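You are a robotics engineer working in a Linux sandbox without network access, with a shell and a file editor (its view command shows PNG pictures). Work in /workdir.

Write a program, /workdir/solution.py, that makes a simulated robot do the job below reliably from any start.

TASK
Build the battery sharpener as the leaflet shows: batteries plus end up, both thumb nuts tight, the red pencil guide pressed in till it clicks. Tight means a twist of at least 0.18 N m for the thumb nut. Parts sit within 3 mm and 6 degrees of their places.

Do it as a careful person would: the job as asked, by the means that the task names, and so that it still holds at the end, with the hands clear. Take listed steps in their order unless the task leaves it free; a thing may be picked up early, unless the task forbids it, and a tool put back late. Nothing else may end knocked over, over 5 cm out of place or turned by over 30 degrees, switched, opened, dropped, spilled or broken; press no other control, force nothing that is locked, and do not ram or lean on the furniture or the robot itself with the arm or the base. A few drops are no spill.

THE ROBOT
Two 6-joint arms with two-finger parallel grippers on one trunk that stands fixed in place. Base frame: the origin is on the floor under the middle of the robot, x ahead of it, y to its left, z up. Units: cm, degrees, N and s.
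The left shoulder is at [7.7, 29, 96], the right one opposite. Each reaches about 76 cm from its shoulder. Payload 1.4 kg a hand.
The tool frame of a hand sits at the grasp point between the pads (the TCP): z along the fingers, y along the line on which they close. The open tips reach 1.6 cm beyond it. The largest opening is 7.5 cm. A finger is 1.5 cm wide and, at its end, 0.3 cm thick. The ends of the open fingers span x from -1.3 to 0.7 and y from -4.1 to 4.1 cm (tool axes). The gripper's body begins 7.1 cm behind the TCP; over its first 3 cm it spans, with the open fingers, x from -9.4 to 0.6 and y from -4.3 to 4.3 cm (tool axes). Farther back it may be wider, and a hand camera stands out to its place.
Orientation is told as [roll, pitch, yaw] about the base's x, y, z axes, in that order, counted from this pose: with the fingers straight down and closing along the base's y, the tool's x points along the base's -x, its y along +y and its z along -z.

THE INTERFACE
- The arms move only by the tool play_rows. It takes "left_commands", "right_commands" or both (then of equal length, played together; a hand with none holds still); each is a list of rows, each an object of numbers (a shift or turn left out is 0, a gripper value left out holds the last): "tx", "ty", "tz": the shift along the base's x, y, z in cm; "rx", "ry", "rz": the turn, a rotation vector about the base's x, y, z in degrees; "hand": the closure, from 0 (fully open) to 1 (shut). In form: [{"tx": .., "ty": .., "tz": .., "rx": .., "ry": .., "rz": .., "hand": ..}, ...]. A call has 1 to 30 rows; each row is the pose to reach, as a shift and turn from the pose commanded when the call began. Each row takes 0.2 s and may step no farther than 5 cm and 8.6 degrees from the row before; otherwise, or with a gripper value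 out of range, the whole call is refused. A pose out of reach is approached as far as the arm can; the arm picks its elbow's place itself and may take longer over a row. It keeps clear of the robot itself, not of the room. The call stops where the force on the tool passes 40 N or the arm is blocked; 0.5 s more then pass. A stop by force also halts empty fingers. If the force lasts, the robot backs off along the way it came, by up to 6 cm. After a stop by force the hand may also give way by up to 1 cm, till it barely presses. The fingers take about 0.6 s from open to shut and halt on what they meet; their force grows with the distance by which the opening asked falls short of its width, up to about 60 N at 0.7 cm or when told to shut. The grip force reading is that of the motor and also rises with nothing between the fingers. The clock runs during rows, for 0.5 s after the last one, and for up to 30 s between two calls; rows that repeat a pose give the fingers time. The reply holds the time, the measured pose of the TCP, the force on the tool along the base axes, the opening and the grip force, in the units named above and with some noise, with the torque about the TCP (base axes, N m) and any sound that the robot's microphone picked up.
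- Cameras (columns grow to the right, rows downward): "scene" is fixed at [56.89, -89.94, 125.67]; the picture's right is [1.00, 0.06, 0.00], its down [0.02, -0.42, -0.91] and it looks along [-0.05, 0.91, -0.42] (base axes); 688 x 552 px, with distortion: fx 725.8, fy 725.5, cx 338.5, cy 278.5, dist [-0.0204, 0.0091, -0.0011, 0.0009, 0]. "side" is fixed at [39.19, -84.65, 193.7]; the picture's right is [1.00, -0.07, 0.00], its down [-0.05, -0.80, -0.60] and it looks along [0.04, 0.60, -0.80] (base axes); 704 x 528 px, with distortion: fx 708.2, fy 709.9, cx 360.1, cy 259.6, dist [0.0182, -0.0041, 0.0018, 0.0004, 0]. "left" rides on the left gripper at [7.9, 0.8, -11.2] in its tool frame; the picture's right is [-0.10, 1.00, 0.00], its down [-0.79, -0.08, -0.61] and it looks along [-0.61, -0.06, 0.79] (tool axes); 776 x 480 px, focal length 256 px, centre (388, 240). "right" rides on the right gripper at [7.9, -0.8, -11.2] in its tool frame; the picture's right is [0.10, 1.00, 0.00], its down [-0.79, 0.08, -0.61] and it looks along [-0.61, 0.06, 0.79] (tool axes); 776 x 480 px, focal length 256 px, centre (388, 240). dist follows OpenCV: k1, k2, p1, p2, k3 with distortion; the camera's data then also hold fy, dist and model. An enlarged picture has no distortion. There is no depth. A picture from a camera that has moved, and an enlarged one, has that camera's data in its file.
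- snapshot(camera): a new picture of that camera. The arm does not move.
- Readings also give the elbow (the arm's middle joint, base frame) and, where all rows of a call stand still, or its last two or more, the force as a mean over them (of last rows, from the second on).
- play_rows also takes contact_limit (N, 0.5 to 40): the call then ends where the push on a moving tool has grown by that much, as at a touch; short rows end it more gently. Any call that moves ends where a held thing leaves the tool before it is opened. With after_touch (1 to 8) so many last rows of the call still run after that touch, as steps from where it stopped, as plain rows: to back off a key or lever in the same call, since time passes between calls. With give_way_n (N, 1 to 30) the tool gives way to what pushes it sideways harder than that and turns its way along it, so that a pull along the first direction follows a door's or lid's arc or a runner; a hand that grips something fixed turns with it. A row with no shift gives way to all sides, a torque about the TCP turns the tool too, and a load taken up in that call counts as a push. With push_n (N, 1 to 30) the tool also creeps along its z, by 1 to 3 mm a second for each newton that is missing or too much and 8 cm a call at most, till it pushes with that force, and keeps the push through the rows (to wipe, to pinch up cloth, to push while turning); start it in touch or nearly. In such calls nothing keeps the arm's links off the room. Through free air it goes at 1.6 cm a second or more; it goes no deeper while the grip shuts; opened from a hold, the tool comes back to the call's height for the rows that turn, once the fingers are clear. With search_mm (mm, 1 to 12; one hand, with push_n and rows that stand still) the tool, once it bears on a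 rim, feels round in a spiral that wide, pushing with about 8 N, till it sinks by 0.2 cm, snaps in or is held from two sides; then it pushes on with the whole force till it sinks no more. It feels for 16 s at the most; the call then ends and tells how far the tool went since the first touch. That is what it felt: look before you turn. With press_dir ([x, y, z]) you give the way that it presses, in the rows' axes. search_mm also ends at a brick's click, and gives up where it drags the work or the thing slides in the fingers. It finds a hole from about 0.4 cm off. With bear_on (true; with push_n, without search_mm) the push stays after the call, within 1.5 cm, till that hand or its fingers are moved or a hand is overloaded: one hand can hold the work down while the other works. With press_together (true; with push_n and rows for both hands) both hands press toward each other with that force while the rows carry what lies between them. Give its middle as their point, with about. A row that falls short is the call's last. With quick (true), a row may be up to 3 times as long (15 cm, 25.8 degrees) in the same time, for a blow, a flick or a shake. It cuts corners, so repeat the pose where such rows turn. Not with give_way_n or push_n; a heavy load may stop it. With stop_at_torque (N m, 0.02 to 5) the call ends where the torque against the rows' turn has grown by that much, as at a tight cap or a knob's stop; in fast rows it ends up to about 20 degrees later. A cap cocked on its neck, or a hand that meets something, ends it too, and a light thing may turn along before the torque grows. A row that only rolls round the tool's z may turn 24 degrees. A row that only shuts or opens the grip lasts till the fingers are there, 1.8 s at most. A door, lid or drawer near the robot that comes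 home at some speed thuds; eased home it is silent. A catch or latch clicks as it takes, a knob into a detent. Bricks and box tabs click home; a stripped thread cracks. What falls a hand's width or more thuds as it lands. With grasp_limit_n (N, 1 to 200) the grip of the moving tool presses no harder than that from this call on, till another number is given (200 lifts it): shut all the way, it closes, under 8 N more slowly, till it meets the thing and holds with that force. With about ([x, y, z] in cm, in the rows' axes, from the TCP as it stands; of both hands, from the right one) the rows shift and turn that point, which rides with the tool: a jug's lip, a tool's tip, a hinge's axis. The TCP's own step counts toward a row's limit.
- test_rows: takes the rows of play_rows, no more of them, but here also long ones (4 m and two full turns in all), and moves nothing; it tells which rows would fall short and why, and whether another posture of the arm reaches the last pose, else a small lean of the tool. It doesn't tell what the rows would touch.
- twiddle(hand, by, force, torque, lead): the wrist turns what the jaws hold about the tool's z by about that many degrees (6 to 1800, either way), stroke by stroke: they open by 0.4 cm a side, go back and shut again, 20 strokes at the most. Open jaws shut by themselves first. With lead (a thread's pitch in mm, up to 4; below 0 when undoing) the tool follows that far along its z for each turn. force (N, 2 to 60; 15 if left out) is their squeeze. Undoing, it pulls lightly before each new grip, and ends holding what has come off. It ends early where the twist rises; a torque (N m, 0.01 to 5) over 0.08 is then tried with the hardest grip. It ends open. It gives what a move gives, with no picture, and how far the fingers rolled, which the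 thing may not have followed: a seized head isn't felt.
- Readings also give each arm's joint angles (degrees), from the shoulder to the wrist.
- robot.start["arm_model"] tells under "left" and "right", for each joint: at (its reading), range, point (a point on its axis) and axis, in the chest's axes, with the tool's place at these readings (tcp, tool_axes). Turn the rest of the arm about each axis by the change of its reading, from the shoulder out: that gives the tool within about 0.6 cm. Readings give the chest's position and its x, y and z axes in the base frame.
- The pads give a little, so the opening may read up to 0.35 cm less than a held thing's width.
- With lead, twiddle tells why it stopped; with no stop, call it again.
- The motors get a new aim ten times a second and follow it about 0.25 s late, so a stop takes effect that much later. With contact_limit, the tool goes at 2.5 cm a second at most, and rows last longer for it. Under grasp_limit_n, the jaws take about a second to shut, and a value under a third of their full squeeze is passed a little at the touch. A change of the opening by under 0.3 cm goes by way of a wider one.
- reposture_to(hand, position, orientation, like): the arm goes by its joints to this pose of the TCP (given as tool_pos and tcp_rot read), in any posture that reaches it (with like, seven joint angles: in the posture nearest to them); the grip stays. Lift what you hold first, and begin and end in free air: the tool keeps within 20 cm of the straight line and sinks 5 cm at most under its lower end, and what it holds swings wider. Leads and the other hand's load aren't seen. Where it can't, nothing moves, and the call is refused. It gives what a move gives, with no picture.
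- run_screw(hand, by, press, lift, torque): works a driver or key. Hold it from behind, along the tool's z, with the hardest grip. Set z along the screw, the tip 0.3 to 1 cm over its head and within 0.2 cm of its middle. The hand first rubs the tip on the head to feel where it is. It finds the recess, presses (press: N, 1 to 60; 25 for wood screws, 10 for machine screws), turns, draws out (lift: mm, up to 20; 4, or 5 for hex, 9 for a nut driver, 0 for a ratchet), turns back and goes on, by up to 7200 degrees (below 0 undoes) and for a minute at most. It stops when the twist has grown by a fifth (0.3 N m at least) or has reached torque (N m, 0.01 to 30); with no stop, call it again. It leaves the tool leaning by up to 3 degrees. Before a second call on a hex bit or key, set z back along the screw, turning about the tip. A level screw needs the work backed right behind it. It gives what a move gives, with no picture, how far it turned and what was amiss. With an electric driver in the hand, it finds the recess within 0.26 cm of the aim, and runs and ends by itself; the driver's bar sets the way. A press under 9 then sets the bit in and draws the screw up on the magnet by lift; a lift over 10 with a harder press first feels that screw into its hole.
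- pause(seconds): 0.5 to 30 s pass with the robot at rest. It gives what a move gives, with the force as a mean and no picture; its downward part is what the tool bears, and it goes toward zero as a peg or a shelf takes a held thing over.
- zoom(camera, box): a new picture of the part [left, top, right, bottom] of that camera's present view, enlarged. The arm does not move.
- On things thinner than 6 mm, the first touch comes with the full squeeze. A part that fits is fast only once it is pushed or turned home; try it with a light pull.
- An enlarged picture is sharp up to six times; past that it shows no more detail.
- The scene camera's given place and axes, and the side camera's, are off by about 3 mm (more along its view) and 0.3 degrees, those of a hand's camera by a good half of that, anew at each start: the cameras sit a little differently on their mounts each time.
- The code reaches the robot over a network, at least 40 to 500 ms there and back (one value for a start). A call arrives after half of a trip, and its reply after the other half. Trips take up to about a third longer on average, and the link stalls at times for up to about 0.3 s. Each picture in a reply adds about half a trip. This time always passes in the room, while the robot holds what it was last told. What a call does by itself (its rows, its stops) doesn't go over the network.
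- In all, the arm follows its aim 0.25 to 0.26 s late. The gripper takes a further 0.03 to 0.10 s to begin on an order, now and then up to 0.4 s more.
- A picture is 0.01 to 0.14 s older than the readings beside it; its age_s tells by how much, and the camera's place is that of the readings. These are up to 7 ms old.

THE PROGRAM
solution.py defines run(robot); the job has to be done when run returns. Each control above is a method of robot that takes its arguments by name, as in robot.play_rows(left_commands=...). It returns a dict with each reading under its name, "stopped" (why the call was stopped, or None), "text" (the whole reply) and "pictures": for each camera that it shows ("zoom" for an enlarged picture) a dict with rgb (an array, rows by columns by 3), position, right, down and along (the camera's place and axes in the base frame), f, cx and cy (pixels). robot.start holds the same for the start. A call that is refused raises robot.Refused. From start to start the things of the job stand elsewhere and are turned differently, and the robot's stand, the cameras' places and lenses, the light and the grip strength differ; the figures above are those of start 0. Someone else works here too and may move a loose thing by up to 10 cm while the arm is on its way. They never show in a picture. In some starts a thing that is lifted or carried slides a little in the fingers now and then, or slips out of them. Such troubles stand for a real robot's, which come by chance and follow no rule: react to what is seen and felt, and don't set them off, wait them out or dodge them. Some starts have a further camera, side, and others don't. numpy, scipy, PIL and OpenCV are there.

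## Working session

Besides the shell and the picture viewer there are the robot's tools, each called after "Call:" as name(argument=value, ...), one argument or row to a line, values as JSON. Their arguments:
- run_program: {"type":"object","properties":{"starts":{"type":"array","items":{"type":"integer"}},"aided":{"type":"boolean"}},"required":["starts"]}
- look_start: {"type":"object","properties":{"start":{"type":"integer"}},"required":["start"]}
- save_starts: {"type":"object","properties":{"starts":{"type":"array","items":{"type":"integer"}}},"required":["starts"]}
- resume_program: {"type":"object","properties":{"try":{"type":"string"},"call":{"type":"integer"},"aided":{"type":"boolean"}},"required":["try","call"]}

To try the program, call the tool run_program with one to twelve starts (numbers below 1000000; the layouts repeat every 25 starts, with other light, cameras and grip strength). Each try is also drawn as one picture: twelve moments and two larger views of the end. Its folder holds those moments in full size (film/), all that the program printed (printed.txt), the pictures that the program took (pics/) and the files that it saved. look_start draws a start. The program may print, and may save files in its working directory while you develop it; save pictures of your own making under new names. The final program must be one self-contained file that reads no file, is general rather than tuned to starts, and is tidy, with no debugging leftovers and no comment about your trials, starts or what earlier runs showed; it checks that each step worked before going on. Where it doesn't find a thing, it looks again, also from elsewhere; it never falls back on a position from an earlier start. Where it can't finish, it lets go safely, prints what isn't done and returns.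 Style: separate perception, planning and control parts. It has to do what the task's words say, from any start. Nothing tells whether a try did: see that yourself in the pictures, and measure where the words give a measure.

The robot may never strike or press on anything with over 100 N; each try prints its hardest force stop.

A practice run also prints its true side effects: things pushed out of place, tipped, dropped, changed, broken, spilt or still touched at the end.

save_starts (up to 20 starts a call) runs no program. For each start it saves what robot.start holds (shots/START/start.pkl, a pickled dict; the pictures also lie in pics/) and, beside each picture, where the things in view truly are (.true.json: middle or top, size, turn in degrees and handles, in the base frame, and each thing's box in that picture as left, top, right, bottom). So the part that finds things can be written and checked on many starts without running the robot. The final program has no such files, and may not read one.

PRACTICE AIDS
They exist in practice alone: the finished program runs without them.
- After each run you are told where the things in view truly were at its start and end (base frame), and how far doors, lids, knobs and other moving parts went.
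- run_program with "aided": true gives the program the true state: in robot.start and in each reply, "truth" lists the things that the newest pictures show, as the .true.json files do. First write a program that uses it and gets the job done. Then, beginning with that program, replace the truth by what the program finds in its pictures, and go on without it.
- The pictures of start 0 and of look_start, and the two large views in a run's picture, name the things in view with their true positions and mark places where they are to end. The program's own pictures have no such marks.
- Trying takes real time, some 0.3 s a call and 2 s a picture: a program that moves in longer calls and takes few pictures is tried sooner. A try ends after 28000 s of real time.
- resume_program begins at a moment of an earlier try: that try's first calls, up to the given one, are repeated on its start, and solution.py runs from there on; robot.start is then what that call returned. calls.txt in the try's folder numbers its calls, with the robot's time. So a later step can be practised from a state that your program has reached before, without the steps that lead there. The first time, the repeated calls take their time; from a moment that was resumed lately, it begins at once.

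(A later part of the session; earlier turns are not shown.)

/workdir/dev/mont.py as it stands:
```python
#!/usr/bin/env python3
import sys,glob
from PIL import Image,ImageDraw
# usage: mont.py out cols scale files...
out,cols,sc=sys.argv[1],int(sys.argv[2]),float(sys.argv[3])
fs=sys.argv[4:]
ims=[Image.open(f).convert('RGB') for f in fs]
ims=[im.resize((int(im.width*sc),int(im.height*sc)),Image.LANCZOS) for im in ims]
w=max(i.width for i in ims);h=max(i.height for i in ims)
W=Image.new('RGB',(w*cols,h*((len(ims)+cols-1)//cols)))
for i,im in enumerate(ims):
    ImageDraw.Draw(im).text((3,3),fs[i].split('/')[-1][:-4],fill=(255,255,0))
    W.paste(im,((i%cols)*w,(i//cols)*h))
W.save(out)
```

Call:
run_program(
  starts=[105,107,110,113,116,118],
)

```text
start 105: the program ran to its end; ended at 1851 s after 955 calls; force stops 0; side effects: none; picture: runs/031_start105/film.png
truly, at the start (base frame, cm): sharpener base middle [61.3, 0.6, 80.0], turned -94.0 degrees; drive gear middle [45.5, 12.3, 75.7], turned -116.0 degrees; idler gear middle [49.4, 26.6, 74.8], turned -125.0 degrees; spacer middle [50.0, 18.2, 75.0], turned -119.0 degrees; spacer middle [65.8, 12.9, 75.0], turned -55.0 degrees; spacer middle [60.0, 26.6, 75.0], turned -95.0 degrees; gear deck middle [68.3, 23.4, 74.9], turned -78.0 degrees; motor middle [61.0, 39.7, 77.8], turned -58.0 degrees; cutter head middle [47.8, -14.9, 77.0], turned -125.0 degrees; shavings cup middle [46.2, -21.3, 76.7], turned -93.0 degrees; ring gear middle [40.0, -36.2, 74.7], turned -86.0 degrees; battery middle [52.7, -15.5, 76.5], turned -79.0 degrees; battery middle [53.8, -22.2, 76.5], turned -108.0 degrees; sharpener hood middle [68.3, -23.2, 79.4], turned -67.0 degrees; thumb nut middle [53.2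, -27.1, 74.7], turned -104.0 degrees; thumb nut middle [52.9, -37.9, 74.7], turned -104.0 degrees
truly, at the end (base frame, cm): sharpener base middle [44.7, -1.1, 80.0], turned -92.0 degrees; drive gear middle [44.9, 3.3, 77.3], turned -109.0 degrees; idler gear middle [44.8, -0.6, 76.4], turned -177.0 degrees; spacer middle [41.1, -3.4, 76.6], turned -159.0 degrees; spacer middle [45.0, 7.1, 76.6], turned -108.0 degrees; spacer middle [48.3, -3.6, 76.6], turned -158.0 degrees; gear deck middle [44.8, 1.5, 78.5], turned -92.0 degrees; motor middle [44.6, -2.6, 79.0], turned -72.0 degrees; cutter head middle [44.9, 3.2, 81.4], turned -117.0 degrees; shavings cup middle [44.9, 3.1, 80.7], turned -54.0 degrees; ring gear middle [44.8, 3.1, 83.5], turned -38.0 degrees; battery middle [42.3, -7.6, 78.1], turned -2.0 degrees; battery middle [46.8, -7.7, 78.1], turned -60.0 degrees; sharpener hood middle [44.8, -1.2, 81.0], turned -92.0 degrees; thumb nut middle [41.1, -3.4, 85.6], turned -87.0 degrees; thumb nut middle [48.3, -3.6, 85.6], turned -90.0 degrees
The sharpener is built.

start 107: the program ran to its end; ended at 2744 s after 1175 calls; force stops 0; side effects: none; picture: runs/031_start107/film.png
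truly, at the start (base frame, cm): sharpener base middle [60.7, 4.8, 80.0], turned -103.0 degrees; drive gear middle [39.9, 15.2, 75.7], turned -129.0 degrees; idler gear middle [50.8, 20.3, 74.8], turned -119.0 degrees; spacer middle [45.4, 6.8, 75.0], turned -74.0 degrees; spacer middle [50.9, 26.4, 75.0], turned -71.0 degrees; spacer middle [52.1, 34.1, 75.0], turned -80.0 degrees; gear deck middle [65.6, 27.8, 74.9], turned -104.0 degrees; motor middle [48.0, 43.0, 77.8], turned -53.0 degrees; cutter head middle [51.4, -10.9, 77.0], turned -113.0 degrees; shavings cup middle [41.2, -22.7, 76.7], turned -116.0 degrees; ring gear middle [40.6, -32.9, 74.7], turned -87.0 degrees; battery middle [49.4, -5.1, 76.5], turned -57.0 degrees; battery middle [52.8, -23.4, 76.5], turned -60.0 degrees; sharpener hood middle [64.6, -29.2, 79.4], turned -82.0 degrees; thumb nut middle [48.1, -17.9, 74.7], turned -102.0 degrees; thumb nut middle [53.5, -28.6, 74.7], turned -105.0 degrees
truly, at the end (base frame, cm): sharpener base middle [45.5, 8.7, 80.0], turned -88.0 degrees; drive gear middle [45.4, 13.0, 77.3], turned -117.0 degrees; idler gear middle [45.5, 9.1, 76.4], turned 2.0 degrees; spacer middle [45.3, 16.8, 76.6], turned -24.0 degrees; spacer middle [49.2, 6.3, 76.6], turned -99.0 degrees; spacer middle [42.0, 6.1, 76.6], turned -139.0 degrees; gear deck middle [45.5, 11.2, 78.5], turned -88.0 degrees; motor middle [45.6, 7.1, 79.0], turned -88.0 degrees; cutter head middle [45.4, 13.0, 81.4], turned -87.0 degrees; shavings cup middle [45.4, 13.0, 80.7], turned -76.0 degrees; ring gear middle [41.9, -6.4, 74.7], turned -53.0 degrees; battery middle [49.4, -5.1, 76.5], turned -57.0 degrees; battery middle [52.8, -23.4, 76.5], turned -60.0 degrees; sharpener hood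 middle [64.6, -29.2, 79.4], turned -82.0 degrees; thumb nut middle [48.1, -17.9, 74.7], turned -102.0 degrees; thumb nut middle [53.5, -28.6, 74.7], turned -105.0 degrees
Stopped, as the ring gear doesn't go in. Not done: fit the ring gear; fit the battery; fit the battery; fit the hood; bed the hood down; fit the thumb nut; tighten that thumb nut; fit the thumb nut; tighten that thumb nut; try both thumb nuts; fit the pencil guide; press the pencil guide in.

start 110: the program ran to its end; ended at 1714 s after 876 calls; force stops 0; side effects: none; picture: runs/031_start110/film.png
truly, at the start (base frame, cm): sharpener base middle [46.6, -18.7, 80.0], turned -88.0 degrees; drive gear middle [33.2, -7.2, 75.7], turned -79.0 degrees; idler gear middle [31.9, 4.1, 74.8], turned -59.0 degrees; spacer middle [56.8, 0.1, 75.0], turned -108.0 degrees; spacer middle [41.7, -1.1, 75.0], turned -74.0 degrees; spacer middle [52.5, 9.8, 75.0], turned -115.0 degrees; gear deck middle [68.2, 5.4, 74.9], turned -56.0 degrees; motor middle [39.7, 22.7, 77.8], turned -81.0 degrees; cutter head middle [30.8, -24.3, 77.0], turned -63.0 degrees; shavings cup middle [34.4, -43.9, 76.7], turned -83.0 degrees; ring gear middle [29.3, -53.9, 74.7], turned -99.0 degrees; battery middle [57.6, -26.3, 76.5], turned -108.0 degrees; battery middle [35.1, -30.4, 76.5], turned -90.0 degrees; sharpener hood middle [56.3, -40.5, 79.4], turned -98.0 degrees; thumb nut middle [43.4, -48.9, 74.7], turned -89.0 degrees; thumb nut middle [46.4, -55.6, 74.7], turned -81.0 degrees
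truly, at the end (base frame, cm): sharpener base middle [41.9, -13.8, 80.0], turned -100.0 degrees; drive gear middle [42.7, -9.5, 77.3], turned -80.0 degrees; idler gear middle [42.0, -13.3, 76.4], turned -29.0 degrees; spacer middle [45.0, -16.8, 76.6], turned -97.0 degrees; spacer middle [43.4, -5.8, 76.6], turned -44.0 degrees; spacer middle [37.9, -15.6, 76.6], turned -166.0 degrees; gear deck middle [42.3, -11.3, 78.5], turned -100.0 degrees; motor middle [41.6, -15.4, 79.0], turned -80.0 degrees; cutter head middle [42.6, -9.5, 81.4], turned -44.0 degrees; shavings cup middle [42.6, -9.5, 80.7], turned -24.0 degrees; ring gear middle [42.5, -9.5, 83.5], turned -19.0 degrees; battery middle [42.9, -20.7, 78.1], turned -38.0 degrees; battery middle [38.6, -19.9, 78.1], turned -130.0 degrees; sharpener hood middle [41.8, -13.9, 81.0], turned -100.0 degrees; thumb nut middle [45.0, -16.8, 85.6], turned -61.0 degrees; thumb nut middle [37.9, -15.5, 85.6], turned -37.0 degrees
The sharpener is built.

start 113: the program ran to its end; ended at 2368 s after 939 calls; force stops 0; side effects: none; picture: runs/031_start113/film.png
truly, at the start (base frame, cm): sharpener base middle [54.0, -8.4, 80.0], turned -72.0 degrees; drive gear middle [43.8, 12.0, 75.7], turned -78.0 degrees; idler gear middle [47.4, 5.7, 74.8], turned -88.0 degrees; spacer middle [50.6, 13.7, 75.0], turned -109.0 degrees; spacer middle [59.0, 4.8, 75.0], turned -76.0 degrees; spacer middle [52.7, 18.1, 75.0], turned -126.0 degrees; gear deck middle [63.4, 14.6, 74.9], turned -72.0 degrees; motor middle [48.0, 33.4, 77.8], turned -86.0 degrees; cutter head middle [38.7, -19.5, 77.0], turned -116.0 degrees; shavings cup middle [48.1, -33.9, 76.7], turned -111.0 degrees; ring gear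 middle [48.3, -48.3, 74.7], turned -94.0 degrees; battery middle [67.3, -23.2, 76.5], turned -85.0 degrees; battery middle [54.5, -26.3, 76.5], turned -99.0 degrees; sharpener hood middle [63.7, -36.7, 79.4], turned -91.0 degrees; thumb nut middle [41.7, -26.4, 74.7], turned -124.0 degrees; thumb nut middle [55.1, -40.1, 74.7], turned -64.0 degrees
truly, at the end (base frame, cm): sharpener base middle [46.2, -7.5, 80.0], turned -90.0 degrees; drive gear middle [46.2, -3.1, 77.3], turned -58.0 degrees; idler gear middle [46.2, -7.0, 76.4], turned -45.0 degrees; spacer middle [49.8, -9.9, 76.6], turned -136.0 degrees; spacer middle [46.1, 0.7, 76.6], turned -115.0 degrees; spacer middle [42.6, -9.9, 76.6], turned -155.0 degrees; gear deck middle [46.2, -4.9, 78.5], turned -90.0 degrees; motor middle [46.2, -8.9, 79.0], turned -90.0 degrees; cutter head middle [46.2, -3.1, 81.4], turned -106.0 degrees; shavings cup middle [46.2, -3.2, 80.7], turned -61.0 degrees; ring gear middle [46.1, -3.2, 83.5], turned -34.0 degrees; battery middle [48.5, -14.0, 78.1], turned 15.0 degrees; battery middle [44.1, -14.1, 78.1], turned 21.0 degrees; sharpener hood middle [46.3, -7.5, 81.0], turned -91.0 degrees; thumb nut middle [49.8, -9.8, 85.6], turned -127.0 degrees; thumb nut middle [42.6, -9.9, 85.6], turned -45.0 degrees
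The sharpener is built.

start 116: the program ran to its end; ended at 1928 s after 938 calls; force stops 0; side effects: none; picture: runs/031_start116/film.png
truly, at the start (base frame, cm): sharpener base middle [46.0, 3.0, 80.0], turned -83.0 degrees; drive gear middle [28.2, 9.7, 75.7], turned -50.0 degrees; idler gear middle [19.2, 16.2, 74.8], turned -65.0 degrees; spacer middle [41.8, 18.5, 75.0], turned -65.0 degrees; spacer middle [32.5, 16.7, 75.0], turned -66.0 degrees; spacer middle [26.5, 19.4, 75.0], turned -62.0 degrees; gear deck middle [35.3, 25.9, 74.9], turned -39.0 degrees; motor middle [24.1, 39.6, 77.8], turned -57.0 degrees; cutter head middle [42.3, -15.3, 77.0], turned -41.0 degrees; shavings cup middle [57.1, -11.5, 76.7], turned -53.0 degrees; ring gear middle [63.3, -30.0, 74.7], turned -6.0 degrees; battery middle [62.3, -1.0, 76.5], turned -35.0 degrees; battery middle [48.5, -16.3, 76.5], turned -12.0 degrees; sharpener hood middle [76.0, -6.5, 79.4], turned -55.0 degrees; thumb nut middle [65.5, -12.6, 74.7], turned -70.0 degrees; thumb nut middle [73.5, -17.6, 74.7], turned -42.0 degrees
truly, at the end (base frame, cm): sharpener base middle [46.0, 3.0, 80.0], turned -83.0 degrees; drive gear middle [45.5, 7.4, 77.3], turned -13.0 degrees; idler gear middle [46.0, 3.5, 76.4], turned -75.0 degrees; spacer middle [45.0, 11.1, 76.6], turned -108.0 degrees; spacer middle [42.7, 0.2, 76.6], turned -79.0 degrees; spacer middle [49.9, 1.1, 76.6], turned -95.0 degrees; gear deck middle [45.6, 5.6, 78.5], turned -83.0 degrees; motor middle [46.1, 1.6, 79.0], turned -93.0 degrees; cutter head middle [45.4, 7.3, 81.4], turned -14.0 degrees; shavings cup middle [45.3, 7.3, 80.7], turned -17.0 degrees; ring gear middle [45.3, 7.3, 83.5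], turned 41.0 degrees; battery middle [44.6, -3.9, 78.1], turned -108.0 degrees; battery middle [49.0, -3.3, 78.1], turned 55.0 degrees; sharpener hood middle [46.0, 3.0, 81.0], turned -83.0 degrees; thumb nut middle [49.9, 1.1, 85.6], turned -73.0 degrees; thumb nut middle [42.7, 0.2, 85.6], turned -39.0 degrees
The sharpener is built.

start 118: the program ran to its end; ended at 2068 s after 955 calls; force stops 1, the hardest at 44 N; side effects: none; picture: runs/031_start118/film.png
truly, at the start (base frame, cm): sharpener base middle [51.3, 11.5, 80.0], turned -37.0 degrees; drive gear middle [24.2, 18.1, 75.7], turned -50.0 degrees; idler gear middle [18.8, 21.8, 74.8], turned -13.0 degrees; spacer middle [33.3, 24.0, 75.0], turned -31.0 degrees; spacer middle [43.3, 27.0, 75.0], turned -77.0 degrees; spacer middle [24.6, 36.0, 75.0], turned -35.0 degrees; gear deck middle [36.9, 41.2, 74.9], turned -48.0 degrees; motor middle [22.5, 44.3, 77.8], turned -23.0 degrees; cutter head middle [38.3, -4.0, 77.0], turned -76.0 degrees; shavings cup middle [50.5, -9.8, 76.7], turned -54.0 degrees; ring gear middle [62.9, -19.8, 74.7], turned -17.0 degrees; battery middle [48.3, -1.2, 76.5], turned -65.0 degrees; battery middle [63.6, -6.0, 76.5], turned -33.0 degrees; sharpener hood middle [75.9, 2.1, 79.4], turned -56.0 degrees; thumb nut middle [68.9, -9.1, 74.7], turned -30.0 degrees; thumb nut middle [76.7, -15.2, 74.7], turned -59.0 degrees
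truly, at the end (base frame, cm): sharpener base middle [40.0, 11.7, 80.0], turned -91.0 degrees; drive gear middle [40.1, 16.2, 77.3], turned -31.0 degrees; idler gear middle [40.0, 12.2, 76.4], turned -18.0 degrees; spacer middle [43.6, 9.3, 76.6], turned -76.0 degrees; spacer middle [40.1, 20.0, 76.6], turned -148.0 degrees; spacer middle [36.4, 9.4, 76.6], turned -106.0 degrees; gear deck middle [40.0, 14.4, 78.5], turned -90.0 degrees; motor middle [40.0, 10.3, 79.0], turned -80.0 degrees; cutter head middle [40.0, 16.2, 81.4], turned -47.0 degrees; shavings cup middle [39.9, 16.2, 80.7], turned -14.0 degrees; ring gear middle [39.9, 16.2, 83.5], turned 22.0 degrees; battery middle [37.8, 5.2, 78.1], turned -106.0 degrees; battery middle [42.1, 5.1, 78.1], turned -5.0 degrees; sharpener hood middle [40.1, 11.7, 81.0], turned -91.0 degrees; thumb nut middle [36.4, 9.4, 85.6], turned -15.0 degrees; thumb nut middle [43.6, 9.3, 85.6], turned -47.0 degrees
The sharpener is built.
```

```bash
cd /workdir; grep -nE "SETBACK|STUCK|DAB" runs/031_*/log.txt | cut -c6-100 | awk '{printf "%s | ", $0} NR%2==0 {print ""}'; echo; n=$(grep -n "fit the ring gear" runs/031_start107/log.txt | head -1 | cut -d: -f1); sed -n "$((n-30)),$((n+110))p" runs/031_start107/log.txt | grep -vE "\] (frame)" | cut -c1-165
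```

```text
031_start105/log.txt:338:[ 860 c293] STUCK 1 7.32 | 031_start105/log.txt:344:[ 930 c298] DAB 5 | 
031_start105/log.txt:395:[1079 c340] STUCK 1 1.84 | 031_start105/log.txt:397:[1095 c341] DAB 1 | 
031_start107/log.txt:356:[ 917 c309] STUCK 1 7.38 | 031_start107/log.txt:367:[1020 c319] DAB 10 | 
031_start107/log.txt:383:[1062 c330] STUCK 1 0.80 | 031_start107/log.txt:385:[1072 c331] DAB 1 | 
031_start107/log.txt:480:[1254 c402] SETBACK the shavings cup isn't where it was | 031_start107/log.txt:481:[1254 c402] SETBACK! the shavings cup isn't where it was | 
031_start107/log.txt:626:[1593 c524] STUCK 1 1.42 | 031_start107/log.txt:629:[1614 c526] DAB 2 | 
031_start107/log.txt:696:[1737 c578] STUCK 1 0.63 | 031_start107/log.txt:713:[1914 c592] STUCK 9 0.63 | 
031_start107/log.txt:735:[1945 c605] STUCK 1 0.65 | 031_start107/log.txt:752:[2093 c619] STUCK 9 0.64 | 
031_start107/log.txt:774:[2124 c632] STUCK 1 0.59 | 031_start107/log.txt:790:[2291 c646] STUCK 9 0.60 | 
031_start107/log.txt:793:[2300 c648] SETBACK the ring gear doesn't go in | 031_start107/log.txt:802:[2319 c656] SETBACK! the ring gear doesn't go in | 
031_start107/log.txt:861:[2420 c702] STUCK 1 0.68 | 031_start107/log.txt:878:[2604 c716] STUCK 9 0.69 | 
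031_start107/log.txt:905:[2654 c732] STUCK 1 0.68 | 031_start107/log.txt:922:[2847 c746] STUCK 9 0.65 | 
031_start107/log.txt:954:[2895 c765] STUCK 1 0.70 | 031_start107/log.txt:971:[3068 c779] STUCK 9 0.67 | 
031_start107/log.txt:974:[3074 c781] SETBACK the ring gear doesn't go in | 031_start107/log.txt:983:[3090 c789] SETBACK! the ring gear doesn't go in | 
031_start107/log.txt:1033:[3177 c830] STUCK 1 0.66 | 031_start107/log.txt:1050:[3344 c844] STUCK 9 0.64 | 
031_start107/log.txt:1077:[3383 c860] STUCK 1 0.65 | 031_start107/log.txt:1093:[3551 c874] STUCK 9 0.62 | 
031_start107/log.txt:1125:[3592 c893] STUCK 1 0.64 | 031_start107/log.txt:1142:[3734 c907] STUCK 9 0.63 | 
031_start107/log.txt:1145:[3742 c909] SETBACK the ring gear doesn't go in | 031_start107/log.txt:1154:[3757 c917] SETBACK! the ring gear doesn't go in | 
031_start107/log.txt:1209:[3858 c963] STUCK 1 0.68 | 031_start107/log.txt:1225:[4079 c977] STUCK 9 0.62 | 
031_start107/log.txt:1246:[4128 c990] STUCK 1 0.61 | 031_start107/log.txt:1263:[4332 c1004] STUCK 9 0.60 | 
031_start107/log.txt:1285:[4378 c1017] STUCK 1 0.60 | 031_start107/log.txt:1302:[4609 c1031] STUCK 9 0.60 | 
031_start107/log.txt:1305:[4625 c1033] SETBACK the ring gear doesn't go in | 031_start107/log.txt:1314:[4651 c1041] SETBACK! the ring gear doesn't go in | 
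031_start107/log.txt:1365:[4766 c1083] STUCK 1 0.74 | 031_start107/log.txt:1382:[4968 c1097] STUCK 9 0.72 | 
031_start107/log.txt:1414:[5015 c1116] STUCK 1 0.70 | 031_start107/log.txt:1431:[5236 c1130] STUCK 9 0.70 | 
031_start107/log.txt:1458:[5287 c1146] STUCK 1 0.68 | 031_start107/log.txt:1475:[5503 c1160] STUCK 9 0.72 | 
031_start107/log.txt:1478:[5513 c1162] SETBACK the ring gear doesn't go in | 031_start107/log.txt:1487:[5538 c1170] SETBACK! the ring gear doesn't go in | 
031_start110/log.txt:840:[2048 c697] STUCK 1 1.20 | 031_start110/log.txt:842:[2059 c698] DAB 1 | 
031_start113/log.txt:244:[ 697 c213] STUCK 1 10.38 | 031_start113/log.txt:246:[ 709 c214] DAB 1 | 
031_start113/log.txt:262:[ 766 c226] SETBACK the spacer isn't where it was | 031_start113/log.txt:263:[ 766 c226] SETBACK! the spacer isn't where it was | 
031_start116/log.txt:1013:[2764 c872] SETBACK the pencil guide isn't where it was | 031_start116/log.txt:1014:[2764 c872] SETBACK! the pencil guide isn't where it was | 
031_start118/log.txt:686:[1714 c569] SETBACK the grip on the thumb nut missed | 031_start118/log.txt:687:[1714 c569] SETBACK! the grip on the thumb nut missed | 

[1573 c518] held shavings cup q 0.69 223 change [-0.    0.01  0.01 -0.37  0.27  0.24] pinch [ 0.53 -0.03  3.61] 214
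[1573 c518] mate q 0.68 108 shift [-0.03 -0.02  0.05] 216
[1573 c518] OFF [ 0.03 -0.13  5.59] lean 0.65 yaw -170.64
[1578 c519]    . l 18 to [45.26 13.28 85.12] err [-0.09 -0.08 -0.18] 0.3deg F [-1.  1. -1.] T [ 0.   -0.01 -0.01] w 5.50 {'contact_limit': 20}  
[1580 c521] held shavings cup q 0.74 222 change [ 0.    0.    0.04 -0.04  0.21  0.04] pinch [ 0.53 -0.03  3.64] 217
[1581 c521] mate q 0.46 288 shift [0.04 0.07 0.03] 219
[1581 c521] OFF [ 0.14 -0.12  1.9 ] lean 0.73 yaw -170.71
[1590 c522]    . l 20 to [45.26 13.28 83.93] err [ 0.   -0.11  0.38] 0.6deg F [-2.  1.  8.] T [ 0.09  0.1  -0.01] w 5.50 {'contact_limit': 20}  
[1593 c524] held shavings cup q 0.73 222 change [ 0.03  0.01 -0.02 -0.01  0.27  0.01] pinch [ 0.54 -0.03  3.63] 220
[1593 c524] mate q 0.47 321 shift [0.05 0.15 0.04] 222
[1593 c524] OFF [0.15 0.03 1.42] lean 0.85 yaw -170.73
[1593 c524] STUCK 1 1.42
[1607 c525]    . l 22 to [45.26 13.22 83.89] err [-0.13  0.67  0.21] 2.0deg F [-7.  5.  4.] T [ 0.06  0.   -0.07] w 5.50 {'contact_limit': 20}  
[1614 c526]    . l 19 to [45.27 13.13 83.89] err [-0.08 -0.01 -0.12] 0.4deg F [-2.  1.  0.] T [-0.03 -0.03 -0.03] w 5.50 {'contact_limit': 20}  
[1614 c526] DAB 2
[1616 c528] held shavings cup q 0.74 231 change [ 0.01 -0.   -0.01  0.1  -0.01 -0.07] pinch [ 0.55 -0.02  3.62] 223
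[1617 c528] mate q 0.59 360 shift [ 0.04 -0.03  0.08] 225
[1617 c528] OFF [ 0.04 -0.14  0.79] lean 0.99 yaw -156.69
[1623 c529]    . l 10 to [45.27 13.13 83.09] err [-0.1  -0.02 -0.02] 0.4deg F [-1.  1.  3.] T [ 0.02 -0.04  0.  ] w 5.50 {'contact_limit': 20}  
[1626 c531] held shavings cup q 0.74 230 change [-0.    0.   -0.   -0.03 -0.03  0.02] pinch [ 0.55 -0.02  3.62] 226
[1626 c531] mate q 0.64 362 shift [-0.07 -0.05  0.12] 228
[1626 c531] OFF [ 0.04 -0.03  0.1 ] lean 0.88 yaw -156.62
[1629 c532]    . l 2 to [45.27 13.13 83.09] err [-0.11 -0.03 -0.06] 0.4deg F [-1.  0.  2.] T [0.01 0.06 0.03] w 6.61   
[1631 c533]    . l 6 to [45.27 13.13 87.09] err [-0.16 -0.12 -0.38] 0.3deg F [ 1.  0. -1.] T [-0.02 -0.02  0.  ] w 6.61   
[1633 c535] AFTER shavings cup 0.77 0.73 259 [-0.05 -0.08  0.08] 229
[1633 c535] ######## fit the ring gear
[1638 c535] == ring gear [41.5 -6.  73.9] right 1.29 [0. 7.] [30.  7.] 0
[1644 c536]    . l 21 to [ 29.   39.  104.9] err [-0.09  0.05 -0.03] 0.5deg F [3. 0. 3.] T [0.06 0.01 0.04] w 6.61   
[1645 c537]    . r 2 to [ 29.  -39.  104.9] err [-0.11 -0.26 -0.14] 0.4deg F [-0. -0.  0.] T [0.02 0.   0.  ] w 7.44   
[1647 c538]    . r 15 to [ 40.44 -32.8   78.48] err [-0.05 -0.03 -0.16] 0.2deg F [-3.  0.  1.] T [ 0.04 -0.01  0.02] w 7.44   
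[1648 c539] standing ring gear q 0.81 120 shift [-0.19  0.17 -0.03] lean 0.35 230
[1649 c540]    . r 2 to [ 40.26 -32.63  78.46] err [-0.11 -0.1  -0.28] 0.2deg F [ 2. -0. -0.] T [0.01 0.02 0.01] w 7.44   
[1650 c541]    . r 6 to [ 40.26 -32.63  76.16] err [-0.07 -0.05 -0.06] 0.2deg F [-3. -0.  1.] T [0.02 0.03 0.01] w 7.44 {'contact_limit': 20}  
[1651 c542] standing ring gear q 0.79 124 shift [-0.05  0.01 -0.01] lean 0.36 231
[1652 c543]    . r 2 to [ 40.26 -32.56  76.2 ] err [-0.03 -0.07 -0.12] 0.3deg F [-0. -2.  1.] T [ 0.04  0.03 -0.01] w 7.44 {'contact_limit': 20}  
[1654 c544]    . r 3 to [ 40.26 -32.56  76.2 ] err [-0.05 -0.07 -0.2 ] 0.2deg F [ 0. -0.  0.] T [-0.02  0.    0.01] w 5.47 {'grasp_limit_n': 30}  
[1655 c545]    . r 4 to [ 40.22 -32.62  77.67] err [-0.02 -0.11 -0.35] 0.3deg F [ 1.  0. -1.] T [-0.04 -0.04 -0.04] w 5.47   
[1656 c546] held ring gear q 0.79 99 change [-0.01 -0.02  0.04 -0.1  -0.05  0.03] pinch [-0.12 -0.    0.67] 232
[1662 c547]    . r 21 to [41.33 -6.09 77.55] err [-0.25 -0.09 -0.13] 0.3deg F [ 0. -0.  2.] T [-0.02  0.05  0.03] w 5.47   
[1663 c548] held ring gear q 0.85 99 change [ 0.02  0.   -0.02 -0.03  0.05  0.01] pinch [-0.1  -0.    0.65] 233
[1664 c549]    . r 1 to [41.54 -6.02 76.86] err [-0.25 -0.09 -0.26] 0.3deg F [-7. -4.  2.] T [ 0.04 -0.07 -0.06] w 5.47   
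[1666 c550]    . r 6 to [41.54 -6.02 75.7 ] err [-0.09 -0.12  0.18] 0.3deg F [-4. -2.  8.] T [ 0.12 -0.07 -0.07] w 5.47 {'contact_limit': 20}  
[1667 c551]    . r 2 to [41.54 -6.02 75.7 ] err [-0.09 -0.18 -0.06] 0.4deg F [-3. -2.  3.] T [-0.05  0.06  0.02] w 6.58   
[1668 c552]    . r 3 to [41.54 -6.02 78.  ] err [-0.1  -0.15 -0.4 ] 0.3deg F [-2. -0. -2.] T [ 0.02 -0.06  0.01] w 6.58   
[1669 c553] standing ring gear q 0.86 122 shift [0.1  0.06 0.01] lean 0.26 234
[1673 c553] == ring gear direct left 1.71 [-40.  14.] [-28.  14.] 0
[1680 c554]    . r 26 to [ 29.  -39.  104.9] err [-0.03 -0.25 -0.28] 0.5deg F [-3.  2. -4.] T [ 0.03 -0.06  0.04] w 6.58   
[1681 c555]    . l 2 to [ 29.   39.  104.9] err [-0.12 -0.04 -0.05] 0.3deg F [1. 1. 1.] T [-0.01 -0.01  0.02] w 7.37   
[1685 c556]    . l 30 to [37.26 -1.56 91.71] err [-0.14  0.01  0.03] 0.3deg F [-3.  3. -0.] T [0.04 0.05 0.02] w 7.37   
[1687 c557]    . l 8 to [41.48 -5.83 78.52] err [-0.09 -0.18 -0.22] 0.3deg F [-4.  4.  0.] T [-0.01  0.01 -0.02] w 7.37   
[1688 c558] standing ring gear q 0.80 121 shift [0.1  0.25 0.06] lean 0.25 235
[1689 c559]    . l 2 to [41.59 -5.57 78.59] err [-0.04 -0.22 -0.29] 0.5deg F [ 3. -4. -2.] T [0.01 0.01 0.03] w 7.37   
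[1690 c560]    . l 6 to [41.59 -5.57 76.29] err [ 0.01 -0.08 -0.04] 0.5deg F [ 1. -1.  0.] T [0.03 0.04 0.04] w 7.37 {'contact_limit': 20}  
[1692 c561] standing ring gear q 0.81 125 shift [-0.03  0.02  0.05] lean 0.25 236
[1693 c562]    . l 2 to [41.55 -5.49 76.34] err [-0.03 -0.11 -0.22] 0.5deg F [ 2. -2. -0.] T [0.03 0.01 0.06] w 7.37 {'contact_limit': 20}  
[1694 c563]    . l 3 to [41.54 -5.49 76.34] err [ 0.08 -0.12 -0.08] 0.6deg F [ 2. -3.  1.] T [0.03 0.04 0.02] w 5.46 {'grasp_limit_n': 30}  
[1696 c564]    . l 4 to [41.56 -5.55 77.78] err [-0.12 -0.12 -0.48] 0.5deg F [ 0. -0. -1.] T [-0.02 -0.03 -0.03] w 5.46   
[1697 c565] held ring gear q 0.78 102 change [-0.02  0.01 -0.01 -0.02 -0.44  0.01] pinch [-0.01  0.    0.82] 237
[1703 c566]    . l 22 to [45.3  13.29 88.07] err [ 0.01 -0.04  0.13] 0.3deg F [ 3. -2.  1.] T [ 0.    0.04 -0.07] w 5.46   
[1707 c567]    . l 11 to [45.29 13.32 87.35] err [-0.07 -0.01 -0.08] 0.3deg F [-3.  1. -0.] T [ 0.01 -0.03 -0.02] w 5.46   
[1710 c569] held ring gear q 0.79 102 change [-0.   -0.    0.01 -0.01  0.02  0.01] pinch [-0.01 -0.    0.83] 238
[1710 c569] mate q 0.71 293 shift [-0.05 -0.08  0.02] 240
[1710 c569] OFF [-0.02 -0.13  2.35] lean 0.20 yaw 129.62
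[1714 c570]    . l 11 to [45.42 13.32 87.1 ] err [-0.07  0.   -0.16] 0.3deg F [ 2. -1. -1.] T [0.02 0.02 0.02] w 5.46   
[1716 c572] held ring gear q 0.81 102 change [ 0.   -0.   -0.01 -0.01  0.03  0.01] pinch [-0.01 -0.    0.82] 241
[1717 c572] mate q 0.70 283 shift [-0.04 -0.08  0.02] 243
[1717 c572] OFF [ 0.04 -0.04  1.99] lean 0.06 yaw 129.48
[1720 c573]    . l 19 to [45.42 13.32 86.01] err [-0.03 -0.02 -0.11] 0.4deg F [-0.  0.  2.] T [ 0.05  0.03 -0.01] w 5.46 {'contact_limit': 20}  
[1723 c575] held ring gear q 0.84 102 change [-0.01  0.    0.01 -0.01 -0.04  0.01] pinch [-0.01 -0.    0.83] 244
[1723 c575] mate q 0.68 256 shift [-0.07 -0.03  0.07] 246
[1723 c575] OFF [0.08 0.09 0.98] lean 0.27 yaw 129.53
[1733 c576]    . l 16 to [45.42 13.32 85.19] err [-0.06 -0.05  0.28] 0.5deg F [-3.  2.  7.] T [-0.11  0.01 -0.03] w 5.46 {'contact_limit': 20}  
[1737 c578] held ring gear q 0.81 102 change [ 0.01 -0.   -0.    0.05  0.4  -0.04] pinch [-0.02 -0.    0.83] 247
[1737 c578] mate q 0.71 252 shift [-0.07 -0.03  0.03] 249
[1737 c578] OFF [0.08 0.09 0.63] lean 0.34 yaw 129.51
[1737 c578] STUCK 1 0.63
[1752 c579]    . l 19 to [45.42 13.32 85.05] err [ 0.12 -0.24  0.38] 1.0deg F [-4.  2.  8.] T [-0.2  -0.06  0.  ] w 5.46 {'contact_limit': 20}  
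[1767 c580]    . l 19 to [45.43 13.24 85.05] err [ 0.05 -0.2   0.38] 0.6deg F [-4.  2.  7.] T [-0.14 -0.04 -0.07] w 5.46 {'contact_limit': 20}  
[1781 c581]    . l 19 to [45.49 13.41 85.05] err [-0.   -0.07  0.37] 0.7deg F [-6.  4.  8.] T [ 0.01 -0.02 -0.04] w 5.46 {'contact_limit': 20}  
[1794 c582]    . l 19 to [45.29 13.29 85.05] err [ 0.36 -0.15  0.36] 1.4deg F [ 1. -1.  7.] T [-0.05  0.08  0.01] w 5.46 {'contact_limit': 20}  
[1809 c583]    . l 19 to [45.56 13.23 85.05] err [ 0.2  -0.14  0.35] 1.3deg F [-6.  2.  7.] T [-0.03 -0.08  0.11] w 5.44 {'contact_limit': 20}  
[1824 c584]    . l 19 to [45.38 13.49 85.05] err [ 0.56 -0.38  0.4 ] 2.0deg F [ 6. -3.  7.] T [-0.05  0.15  0.03] w 5.44 {'contact_limit': 20}  
[1842 c585]    . l 19 to [45.33 13.14 85.05] err [ 0.61 -0.35  0.37] 2.4deg F [-1.  1.  5.] T [-0.11  0.05 -0.01] w 5.44 {'contact_limit': 20}  
[1857 c586]    . l 19 to [45.62 13.39 85.05] err [ 0.02 -0.19  0.35] 0.4deg F [-7.  3.  6.] T [-0.08 -0.1   0.05] w 5.44 {'contact_limit': 20}  
[1870 c587]    . l 19 to [45.21 13.4  85.05] err [ 0.6  -0.33  0.33] 2.2deg F [-3.  2.  6.] T [-0.1  -0.14  0.  ] w 5.44 {'contact_limit': 20}  
[1881 c588]    . l 19 to [45.52 13.1  85.05] err [0.01 0.08 0.41] 0.8deg F [-4.  2. 10.] T [ 0.04 -0.01 -0.02] w 5.44 {'contact_limit': 20}  
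[1895 c589]    . l 19 to [45.5  13.56 85.05] err [-0.01 -0.26  0.31] 0.7deg F [-4.  1.  8.] T [-0.1  -0.07 -0.03] w 5.43 {'contact_limit': 20}  
[1911 c590]    . l 19 to [45.19 13.18 85.05] err [ 0.3  -0.09  0.37] 1.2deg F [ 3. -1. 10.] T [-0.04  0.16  0.02] w 5.43 {'contact_limit': 20}  
[1914 c592] held ring gear q 0.80 101 change [ 0.01  0.   -0.05 -0.02  0.2   0.02] pinch [-0.02  0.    0.77] 250
[1914 c592] mate q 0.51 212 shift [ 0.23 -0.16 -0.43] 252
[1914 c592] OFF [ 0.03 -0.    0.63] lean 0.85 yaw 129.77
[1914 c592] STUCK 9 0.63
[1919 c593]    . l 9 to [45.19 13.18 87.36] err [-0.1  -0.05 -0.18] 0.4deg F [-3.  2. -1.] T [ 0.03 -0.03  0.02] w 5.43 {'contact_limit': 20}  
[1921 c594]    . l 11 to [45.19 13.18 87.36] err [-0.09  0.01 -0.08] 0.3deg F [ 7. -4. -1.] T [0.05 0.05 0.  ] w 5.43   
[1924 c596] held ring gear q 0.80 101 change [-0.   -0.    0.    0.01 -0.   -0.01] pinch [-0.02 -0.    0.77] 253
[1924 c596] mate q 0.70 279 shift [ 0.04 -0.1  -0.02] 255
[1924 c596] OFF [ 0.05 -0.51  2.28] lean 0.36 yaw 129.61
[1927 c597]    . l 11 to [45.69 13.26 87.18] err [-0.1  -0.   -0.18] 0.4deg F [-2.  1. -1.] T [0.02 0.   0.05] w 5.43   
[1929 c599] held ring gear q 0.82 101 change [ 0.    0.   -0.01  0.    0.1  -0.  ] pinch [-0.01 -0.    0.77] 256
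[1929 c599] mate q 0.69 288 shift [ 0.06 -0.1  -0.01] 258
[1929 c599] OFF [-0.02  0.1   2.1 ] lean 0.49 yaw 129.59
[1933 c600]    . l 20 to [45.69 13.26 86.03] err [-0.07 -0.04 -0.06] 0.5deg F [ 1. -0.  1.] T [-0.01  0.01  0.02] w 5.43 {'contact_limit': 20}  
[1935 c602] held ring gear q 0.81 101 change [-0.01  0.    0.01 -0.02 -0.12  0.01] pinch [-0.02 -0.    0.77] 259
[1935 c602] mate q 0.70 249 shift [ 0.04 -0.06  0.02] 261
[1935 c602] OFF [0.05 0.15 1.05] lean 0.29 yaw 129.62
[1942 c603]    . l 16 to [45.69 13.26 85.22] err [-0.1  -0.07  0.26] 0.3deg F [-4.  3.  5.] T [0.02 0.08 0.02] w 5.43 {'contact_limit': 20}  
[1945 c605] held ring gear q 0.79 101 change [ 0.   -0.   -0.    0.01  0.21 -0.01] pinch [-0.02 -0.    0.77] 262
[1945 c605] mate q 0.71 254 shift [-0.02 -0.05  0.02] 264
[1945 c605] OFF [0.08 0.22 0.65] lean 0.26 yaw 129.64
[1945 c605] STUCK 1 0.65
[1956 c606]    . l 19 to [45.69 13.26 85.06] err [-0.04 -0.08  0.37] 0.4deg F [-4.  2.  8.] T [0.02 0.08 0.  ] w 5.43 {'contact_limit': 20}  
[1967 c607]    . l 19 to [45.7  13.18 85.06] err [-0.17 -0.    0.42] 0.5deg F [-3.  2.  9.] T [-0.02  0.09 -0.04] w 5.43 {'contact_limit': 20}  
[1979 c608]    . l 19 to [45.76 13.35 85.06] err [-0.08  0.    0.39] 0.4deg F [-2.  0.  7.] T [0.08 0.06 0.  ] w 5.43 {'contact_limit': 20}  
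[1995 c609]    . l 19 to [45.56 13.24 85.06] err [ 0.22 -0.19  0.38] 0.9deg F [-4.  3.  7.] T [-0.08 -0.13  0.03] w 5.43 {'contact_limit': 20}  
[2006 c610]    . l 19 to [45.83 13.18 85.06] err [ 0.04 -0.03  0.41] 0.6deg F [-3.  2.  9.] T [ 0.15  0.12 -0.02] w 5.43 {'contact_limit': 20}  
[2018 c611]    . l 19 to [45.65 13.44 85.06] err [ 0.17 -0.19  0.38] 1.0deg F [-4.  1.  7.] T [-0.12 -0.08  0.02] w 5.43 {'contact_limit': 20}  
[2030 c612]    . l 19 to [45.6  13.09 85.06] err [ 0.08 -0.04  0.39] 1.0deg F [-4.  3.  8.] T [-0.01 -0.08  0.02] w 5.45 {'contact_limit': 20}  
[2042 c613]    . l 19 to [45.89 13.34 85.06] err [-0.01 -0.19  0.39] 0.5deg F [-4.  2.  7.] T [-0.06 -0.09 -0.01] w 5.45 {'contact_limit': 20}  
[2054 c614]    . l 19 to [45.48 13.35 85.06] err [ 0.06 -0.26  0.32] 0.6deg F [-6.  4.  7.] T [-0.2  -0.01 -0.09] w 5.45 {'contact_limit': 20}  
[2065 c615]    . l 19 to [45.79 13.05 85.06] err [-0.09 -0.04  0.42] 0.6deg F [-4.  1. 10.] T [0.11 0.07 0.08] w 5.45 {'contact_limit': 20}  
[2078 c616]    . l 19 to [45.77 13.51 85.06] err [ 0.02 -0.13  0.33] 0.7deg F [-4.  1.  8.] T [-0.05 -0.04  0.06] w 5.45 {'contact_limit': 20}  
[2089 c617]    . l 19 to [45.46 13.13 85.06] err [ 0.12 -0.04  0.35] 1.0deg F [-4.  1.  8.] T [-0.06 -0.1   0.06] w 5.45 {'contact_limit': 20}  
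[2092 c619] held ring gear q 0.79 101 change [ 0.03  0.   -0.03 -0.12  1.4   0.1 ] pinch [-0.02 -0.    0.75] 265
[2093 c619] mate q 0.71 248 shift [ 0.12 -0.04  0.05] 267
[2093 c619] OFF [0.19 0.07 0.64] lean 0.68 yaw 129.76
[2093 c619] STUCK 9 0.64
```

```bash
cd /workdir; grep -nE "force|stopped" runs/031_start118/log.txt | grep -v "torque grew" | cut -c1-330; tail -25 runs/031_start118/log.txt | cut -c1-170
```

```text
1100:[3048 c946]    . l 5 to [39.58 16.59 86.24] err [ 0.06 -0.02  2.42] 1.6deg F [-3.  1. 15.] T [ 0.11  0.03 -0.01] w 0.00  stopped in row 4 (left hand): the force on the tool passed its limit at 44 N (the readings are from after the stop); the commanded pose is now the measured one 
[3007 c933] AFTER pencil guide 0.81 0.81 212 [-0.05  0.04 -0.15] 357
[3007 c933] ######## press the pencil guide in
[3009 c934]    . l 2 to [39.59 16.45 91.23] err [-0.07  0.04 -0.24] 0.3deg F [-1.  0. -1.] T [ 0.02  0.03 -0.03] w 0.00   
[3010 c935]    . l 3 to [39.54 16.3  91.96] err [-0.15 -0.01 -0.25] 0.3deg F [-2.  1. -0.] T [-0.03 -0.01 -0.02] w 0.00   
[3011 c936] centre 0.80 [-0.03  0.31 -0.11] 358
[3013 c937]    . l 5 to [39.67 16.59 90.61] err [-0.03  0.   -0.15] 0.4deg F [-1. -0.  2.] T [ 0.02  0.04 -0.02] w 0.00 {'contact_limit': 20}  
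[3014 c938] centre 0.79 [ 0.01  0.05 -0.07] 359
[3015 c939]    . l 4 to [39.58 16.59 89.74] err [-0.05 -0.08 -0.1 ] 0.5deg F [ 0. -0.  1.] T [-0.01  0.03  0.01] w 0.00 {'contact_limit': 20}  
[3017 c940]    . l 5 to [39.58 16.59 89.24] err [-0.05  0.   -0.08] 0.5deg F [ 0. -0.  1.] T [ 0.    0.04 -0.02] w 0.00   
[3022 c941]    . l 5 to [39.58 16.59 88.74] err [ 0.08 -0.1   0.1 ] 0.7deg F [ 1. -1.  6.] T [0.03 0.03 0.02] w 0.00   HEARD snap
[3028 c942]    . l 5 to [39.58 16.59 88.24] err [ 0.08 -0.08  0.48] 0.7deg F [ 3. -1. 16.] T [0.12 0.1  0.01] w 0.00   
[3032 c943]    . l 5 to [39.58 16.59 87.74] err [ 0.05 -0.06  0.82] 0.9deg F [ 0. -0. 24.] T [ 0.16  0.07 -0.01] w 0.00   
[3038 c944]    . l 5 to [39.58 16.59 87.24] err [-0.16 -0.04  1.07] 0.7deg F [-1.  0. 28.] T [0.12 0.03 0.02] w 0.00   
[3043 c945]    . l 5 to [39.58 16.59 86.74] err [-0.18  0.04  1.26] 0.7deg F [-2.  1. 31.] T [ 0.11 -0.02  0.  ] w 0.00   
[3048 c946]    . l 5 to [39.58 16.59 86.24] err [ 0.06 -0.02  2.42] 1.6deg F [-3.  1. 15.] T [ 0.11  0.03 -0.01] w 0.00  stopped in row 4 (left hand): the force on the to
[3050 c947]    . l 2 to [39.64 16.57 91.15] err [-0.3   0.04 -0.95] 1.2deg F [-0. -0. -2.] T [-0.03 -0.06 -0.01] w 0.00   
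[3050 c947] CLICK 1
[3053 c949] AFTER pencil guide 0.85 0.78 179 [-0.01  0.01  0.09] 360
[3054 c950]    . l 2 to [39.64 16.57 91.15] err [-0.22  0.03 -0.81] 1.1deg F [-0.  0. -1.] T [-0.01 -0.02 -0.01] w 1.00   
[3055 c951]    . l 2 to [39.42 16.6  92.84] err [-0.31  0.14 -0.75] 0.9deg F [ 0.  0. -2.] T [ 0.02 -0.01 -0.03] w 1.00 {'contact_limit': 20}  
[3057 c952]    . l 16 to [ 29.    38.99 104.92] err [-0.32  0.1  -0.77] 1.5deg F [-0.  0. -1.] T [0.04 0.03 0.02] w 1.00   
[3058 c953]    . l 1 to [ 29.    38.99 104.92] err [-0.01  0.04  0.04] 0.3deg F [-1. -2. -2.] T [0.04 0.   0.05] w 1.00   
[3059 c954]    . l 2 to [ 29.    38.99 104.92] err [ 0.03 -0.03  0.07] 0.4deg F [0. 0. 0.] T [ 0.01 -0.03 -0.01] w 7.50   
[3060 c955]    . r 2 to [ 29.   -39.01 104.92] err [-0.02 -0.09  0.23] 0.4deg F [0. 0. 0.] T [-0.03 -0.01  0.01] w 7.47   
[3060 c955] ##### end cpu 261.08 rss 344
```

```bash
cd /workdir/runs/031_start107/ov; python3 /workdir/dev/mont.py /tmp/m.png 2 1 229_after.jpg 240_mate.jpg 249_mate.jpg 252_mate.jpg $(ls ../../030_start57/ov/*after.jpg | sed -n 9,10p); n=$(grep -n "fit the cutter head" ../log.txt | head -1 | cut -d: -f1); sed -n "$n,600p" ../log.txt | grep -E "==|AFTER|SETBACK|AGAIN|####|standing|seek|OFF" | cut -c1-150
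```

```text
[1084 c337] ######## fit the cutter head
[1090 c337] == cutter head direct left 2.78 [-40.  35.] [-18.  35.] 0
[1099 c340] standing cutter head q 0.69 359 shift [-0.09 -0.01  0.1 ] lean 0.73 135
[1103 c343] standing cutter head q 0.69 387 shift [-0.04 -0.07  0.05] lean 0.66 136
[1122 c351] OFF [ 0.13 -0.04  1.27] lean 0.79 yaw 109.44
[1128 c354] OFF [-0.12 -0.15  1.07] lean 0.23 yaw 109.47
[1134 c357] OFF [-0.04 -0.06  1.19] lean 0.15 yaw 109.49
[1151 c360] OFF [-0.04  0.03  0.04] lean 0.29 yaw 109.44
[1157 c364] AFTER cutter head 0.77 0.72 392 [0.04 0.05 0.03] 149
[1157 c364] ######## fit the motor
[1163 c364] == motor direct left 6.93 [16.  7.] [-18.   7.] 0
[1172 c367] standing motor q 0.81 210 shift [-0.12  0.02 -0.17] lean 0.96 150
[1176 c370] standing motor q 0.78 238 shift [-0.03  0.04 -0.16] lean 0.77 151
[1193 c378] OFF [ 0.02 -0.1   4.46] lean 0.23 yaw 90.34
[1199 c381] OFF [-0.   -0.08  4.1 ] lean 0.23 yaw 90.56
[1207 c384] OFF [-0.01 -0.07  2.78] lean 0.44 yaw 90.51
[1212 c387] OFF [0.04 0.06 2.11] lean 0.19 yaw 90.45
[1222 c390] OFF [ 0.03 -0.01  0.76] lean 0.63 yaw 90.51
[1230 c393] OFF [-0.02 -0.07  0.13] lean 0.58 yaw 90.46
[1237 c397] AFTER motor 0.72 0.73 221 [-0.11 -0.01  0.12] 171
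[1237 c397] ######## fit the shavings cup
[1242 c397] == shavings cup direct right 3.28 [10. 35.] [52. 35.] 0
[1254 c402] standing shavings cup q 0.17 257 shift [0.76 1.27 0.61] lean 1.21 172
[1254 c402] SETBACK the shavings cup isn't where it was
[1254 c402] SETBACK! the shavings cup isn't where it was
[1281 c416] seek shavings cup 0.00 -> 0.88 [ 41.32 -22.57  73.9 ] [ 41.5 -15.5  73.9] 0.00
[1286 c416] seek shavings cup 90.00 -> 0.85 [ 41.32 -22.57  73.9 ] [ 41.5 -15.5  73.9] 0.00
[1287 c416] seek shavings cup 180.00 -> 0.88 [ 41.32 -22.57  73.9 ] [ 41.5 -15.5  73.9] 0.00
[1318 c430] seek shavings cup 0.00 -> 0.88 [ 41.5 -15.5  73.9] [ 41.5 -15.5  73.9] 0.00
[1345 c430] seek shavings cup 90.00 -> 0.66 [ 41.5 -15.5  73.9] [ 41.5 -15.5  73.9] 180.00
[1347 c430] seek shavings cup 180.00 -> 0.88 [ 41.5 -15.5  73.9] [ 41.5 -15.5  73.9] 0.00
[1355 c430] AGAIN [] [] [177, 178, 179, 180]
[1355 c430] ######## fit the shavings cup
[1362 c430] == right shavings cup [ 42.84 -23.32  77.16] 95.00 right 9.00 [40. 55.] [-60. -30.]
[1385 c433] standing shavings cup q 0.83 187 shift [-0.28  0.04 -0.11] lean 179.43 181
[1391 c437] standing shavings cup q 0.80 160 shift [-0.15 -0.1  -0.2 ] lean 179.41 182
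[1414 c449] standing shavings cup q 0.79 153 shift [-0.07 -0.07  0.13] lean 89.99 185
[1417 c449] == right shavings cup [ 43.  -22.5  73.9] 0.00 right 3.32 [120. -35.] [30. 55.]
[1429 c453] standing shavings cup q 0.74 261 shift [ 0.07 -0.44  0.13] lean 89.96 186
[1434 c457] standing shavings cup q 0.74 260 shift [-0.09  0.07  0.08] lean 88.54 187
[1456 c469] standing shavings cup q 0.71 261 shift [ 0.19  0.05 -0.14] lean 0.33 190
[1464 c469] == shavings cup [41.5 -6.  73.9] right 0.11 [10. -0.] [30.  0.] 0
[1472 c472] standing shavings cup q 0.76 253 shift [0.17 0.13 0.  ] lean 0.20 191
[1477 c476] standing shavings cup q 0.77 257 shift [-0.06  0.08  0.02] lean 0.27 192
[1494 c487] standing shavings cup q 0.78 258 shift [0.12 0.03 0.09] lean 0.08 195
[1499 c487] == shavings cup direct left 0.33 [-50.  14.] [ 2. 14.] 0
[1516 c492] standing shavings cup q 0.69 257 shift [0.04 0.24 0.12] lean 0.12 196
[1519 c495] standing shavings cup q 0.77 259 shift [-0.02  0.    0.11] lean 0.31 197
[1538 c503] OFF [-0.03  0.05  7.11] lean 0.82 yaw -170.63
[1544 c506] OFF [-0.14 -0.29  6.76] lean 0.16 yaw -170.72
[1550 c509] OFF [0.14 0.27 6.9 ] lean 0.93 yaw -170.55
```

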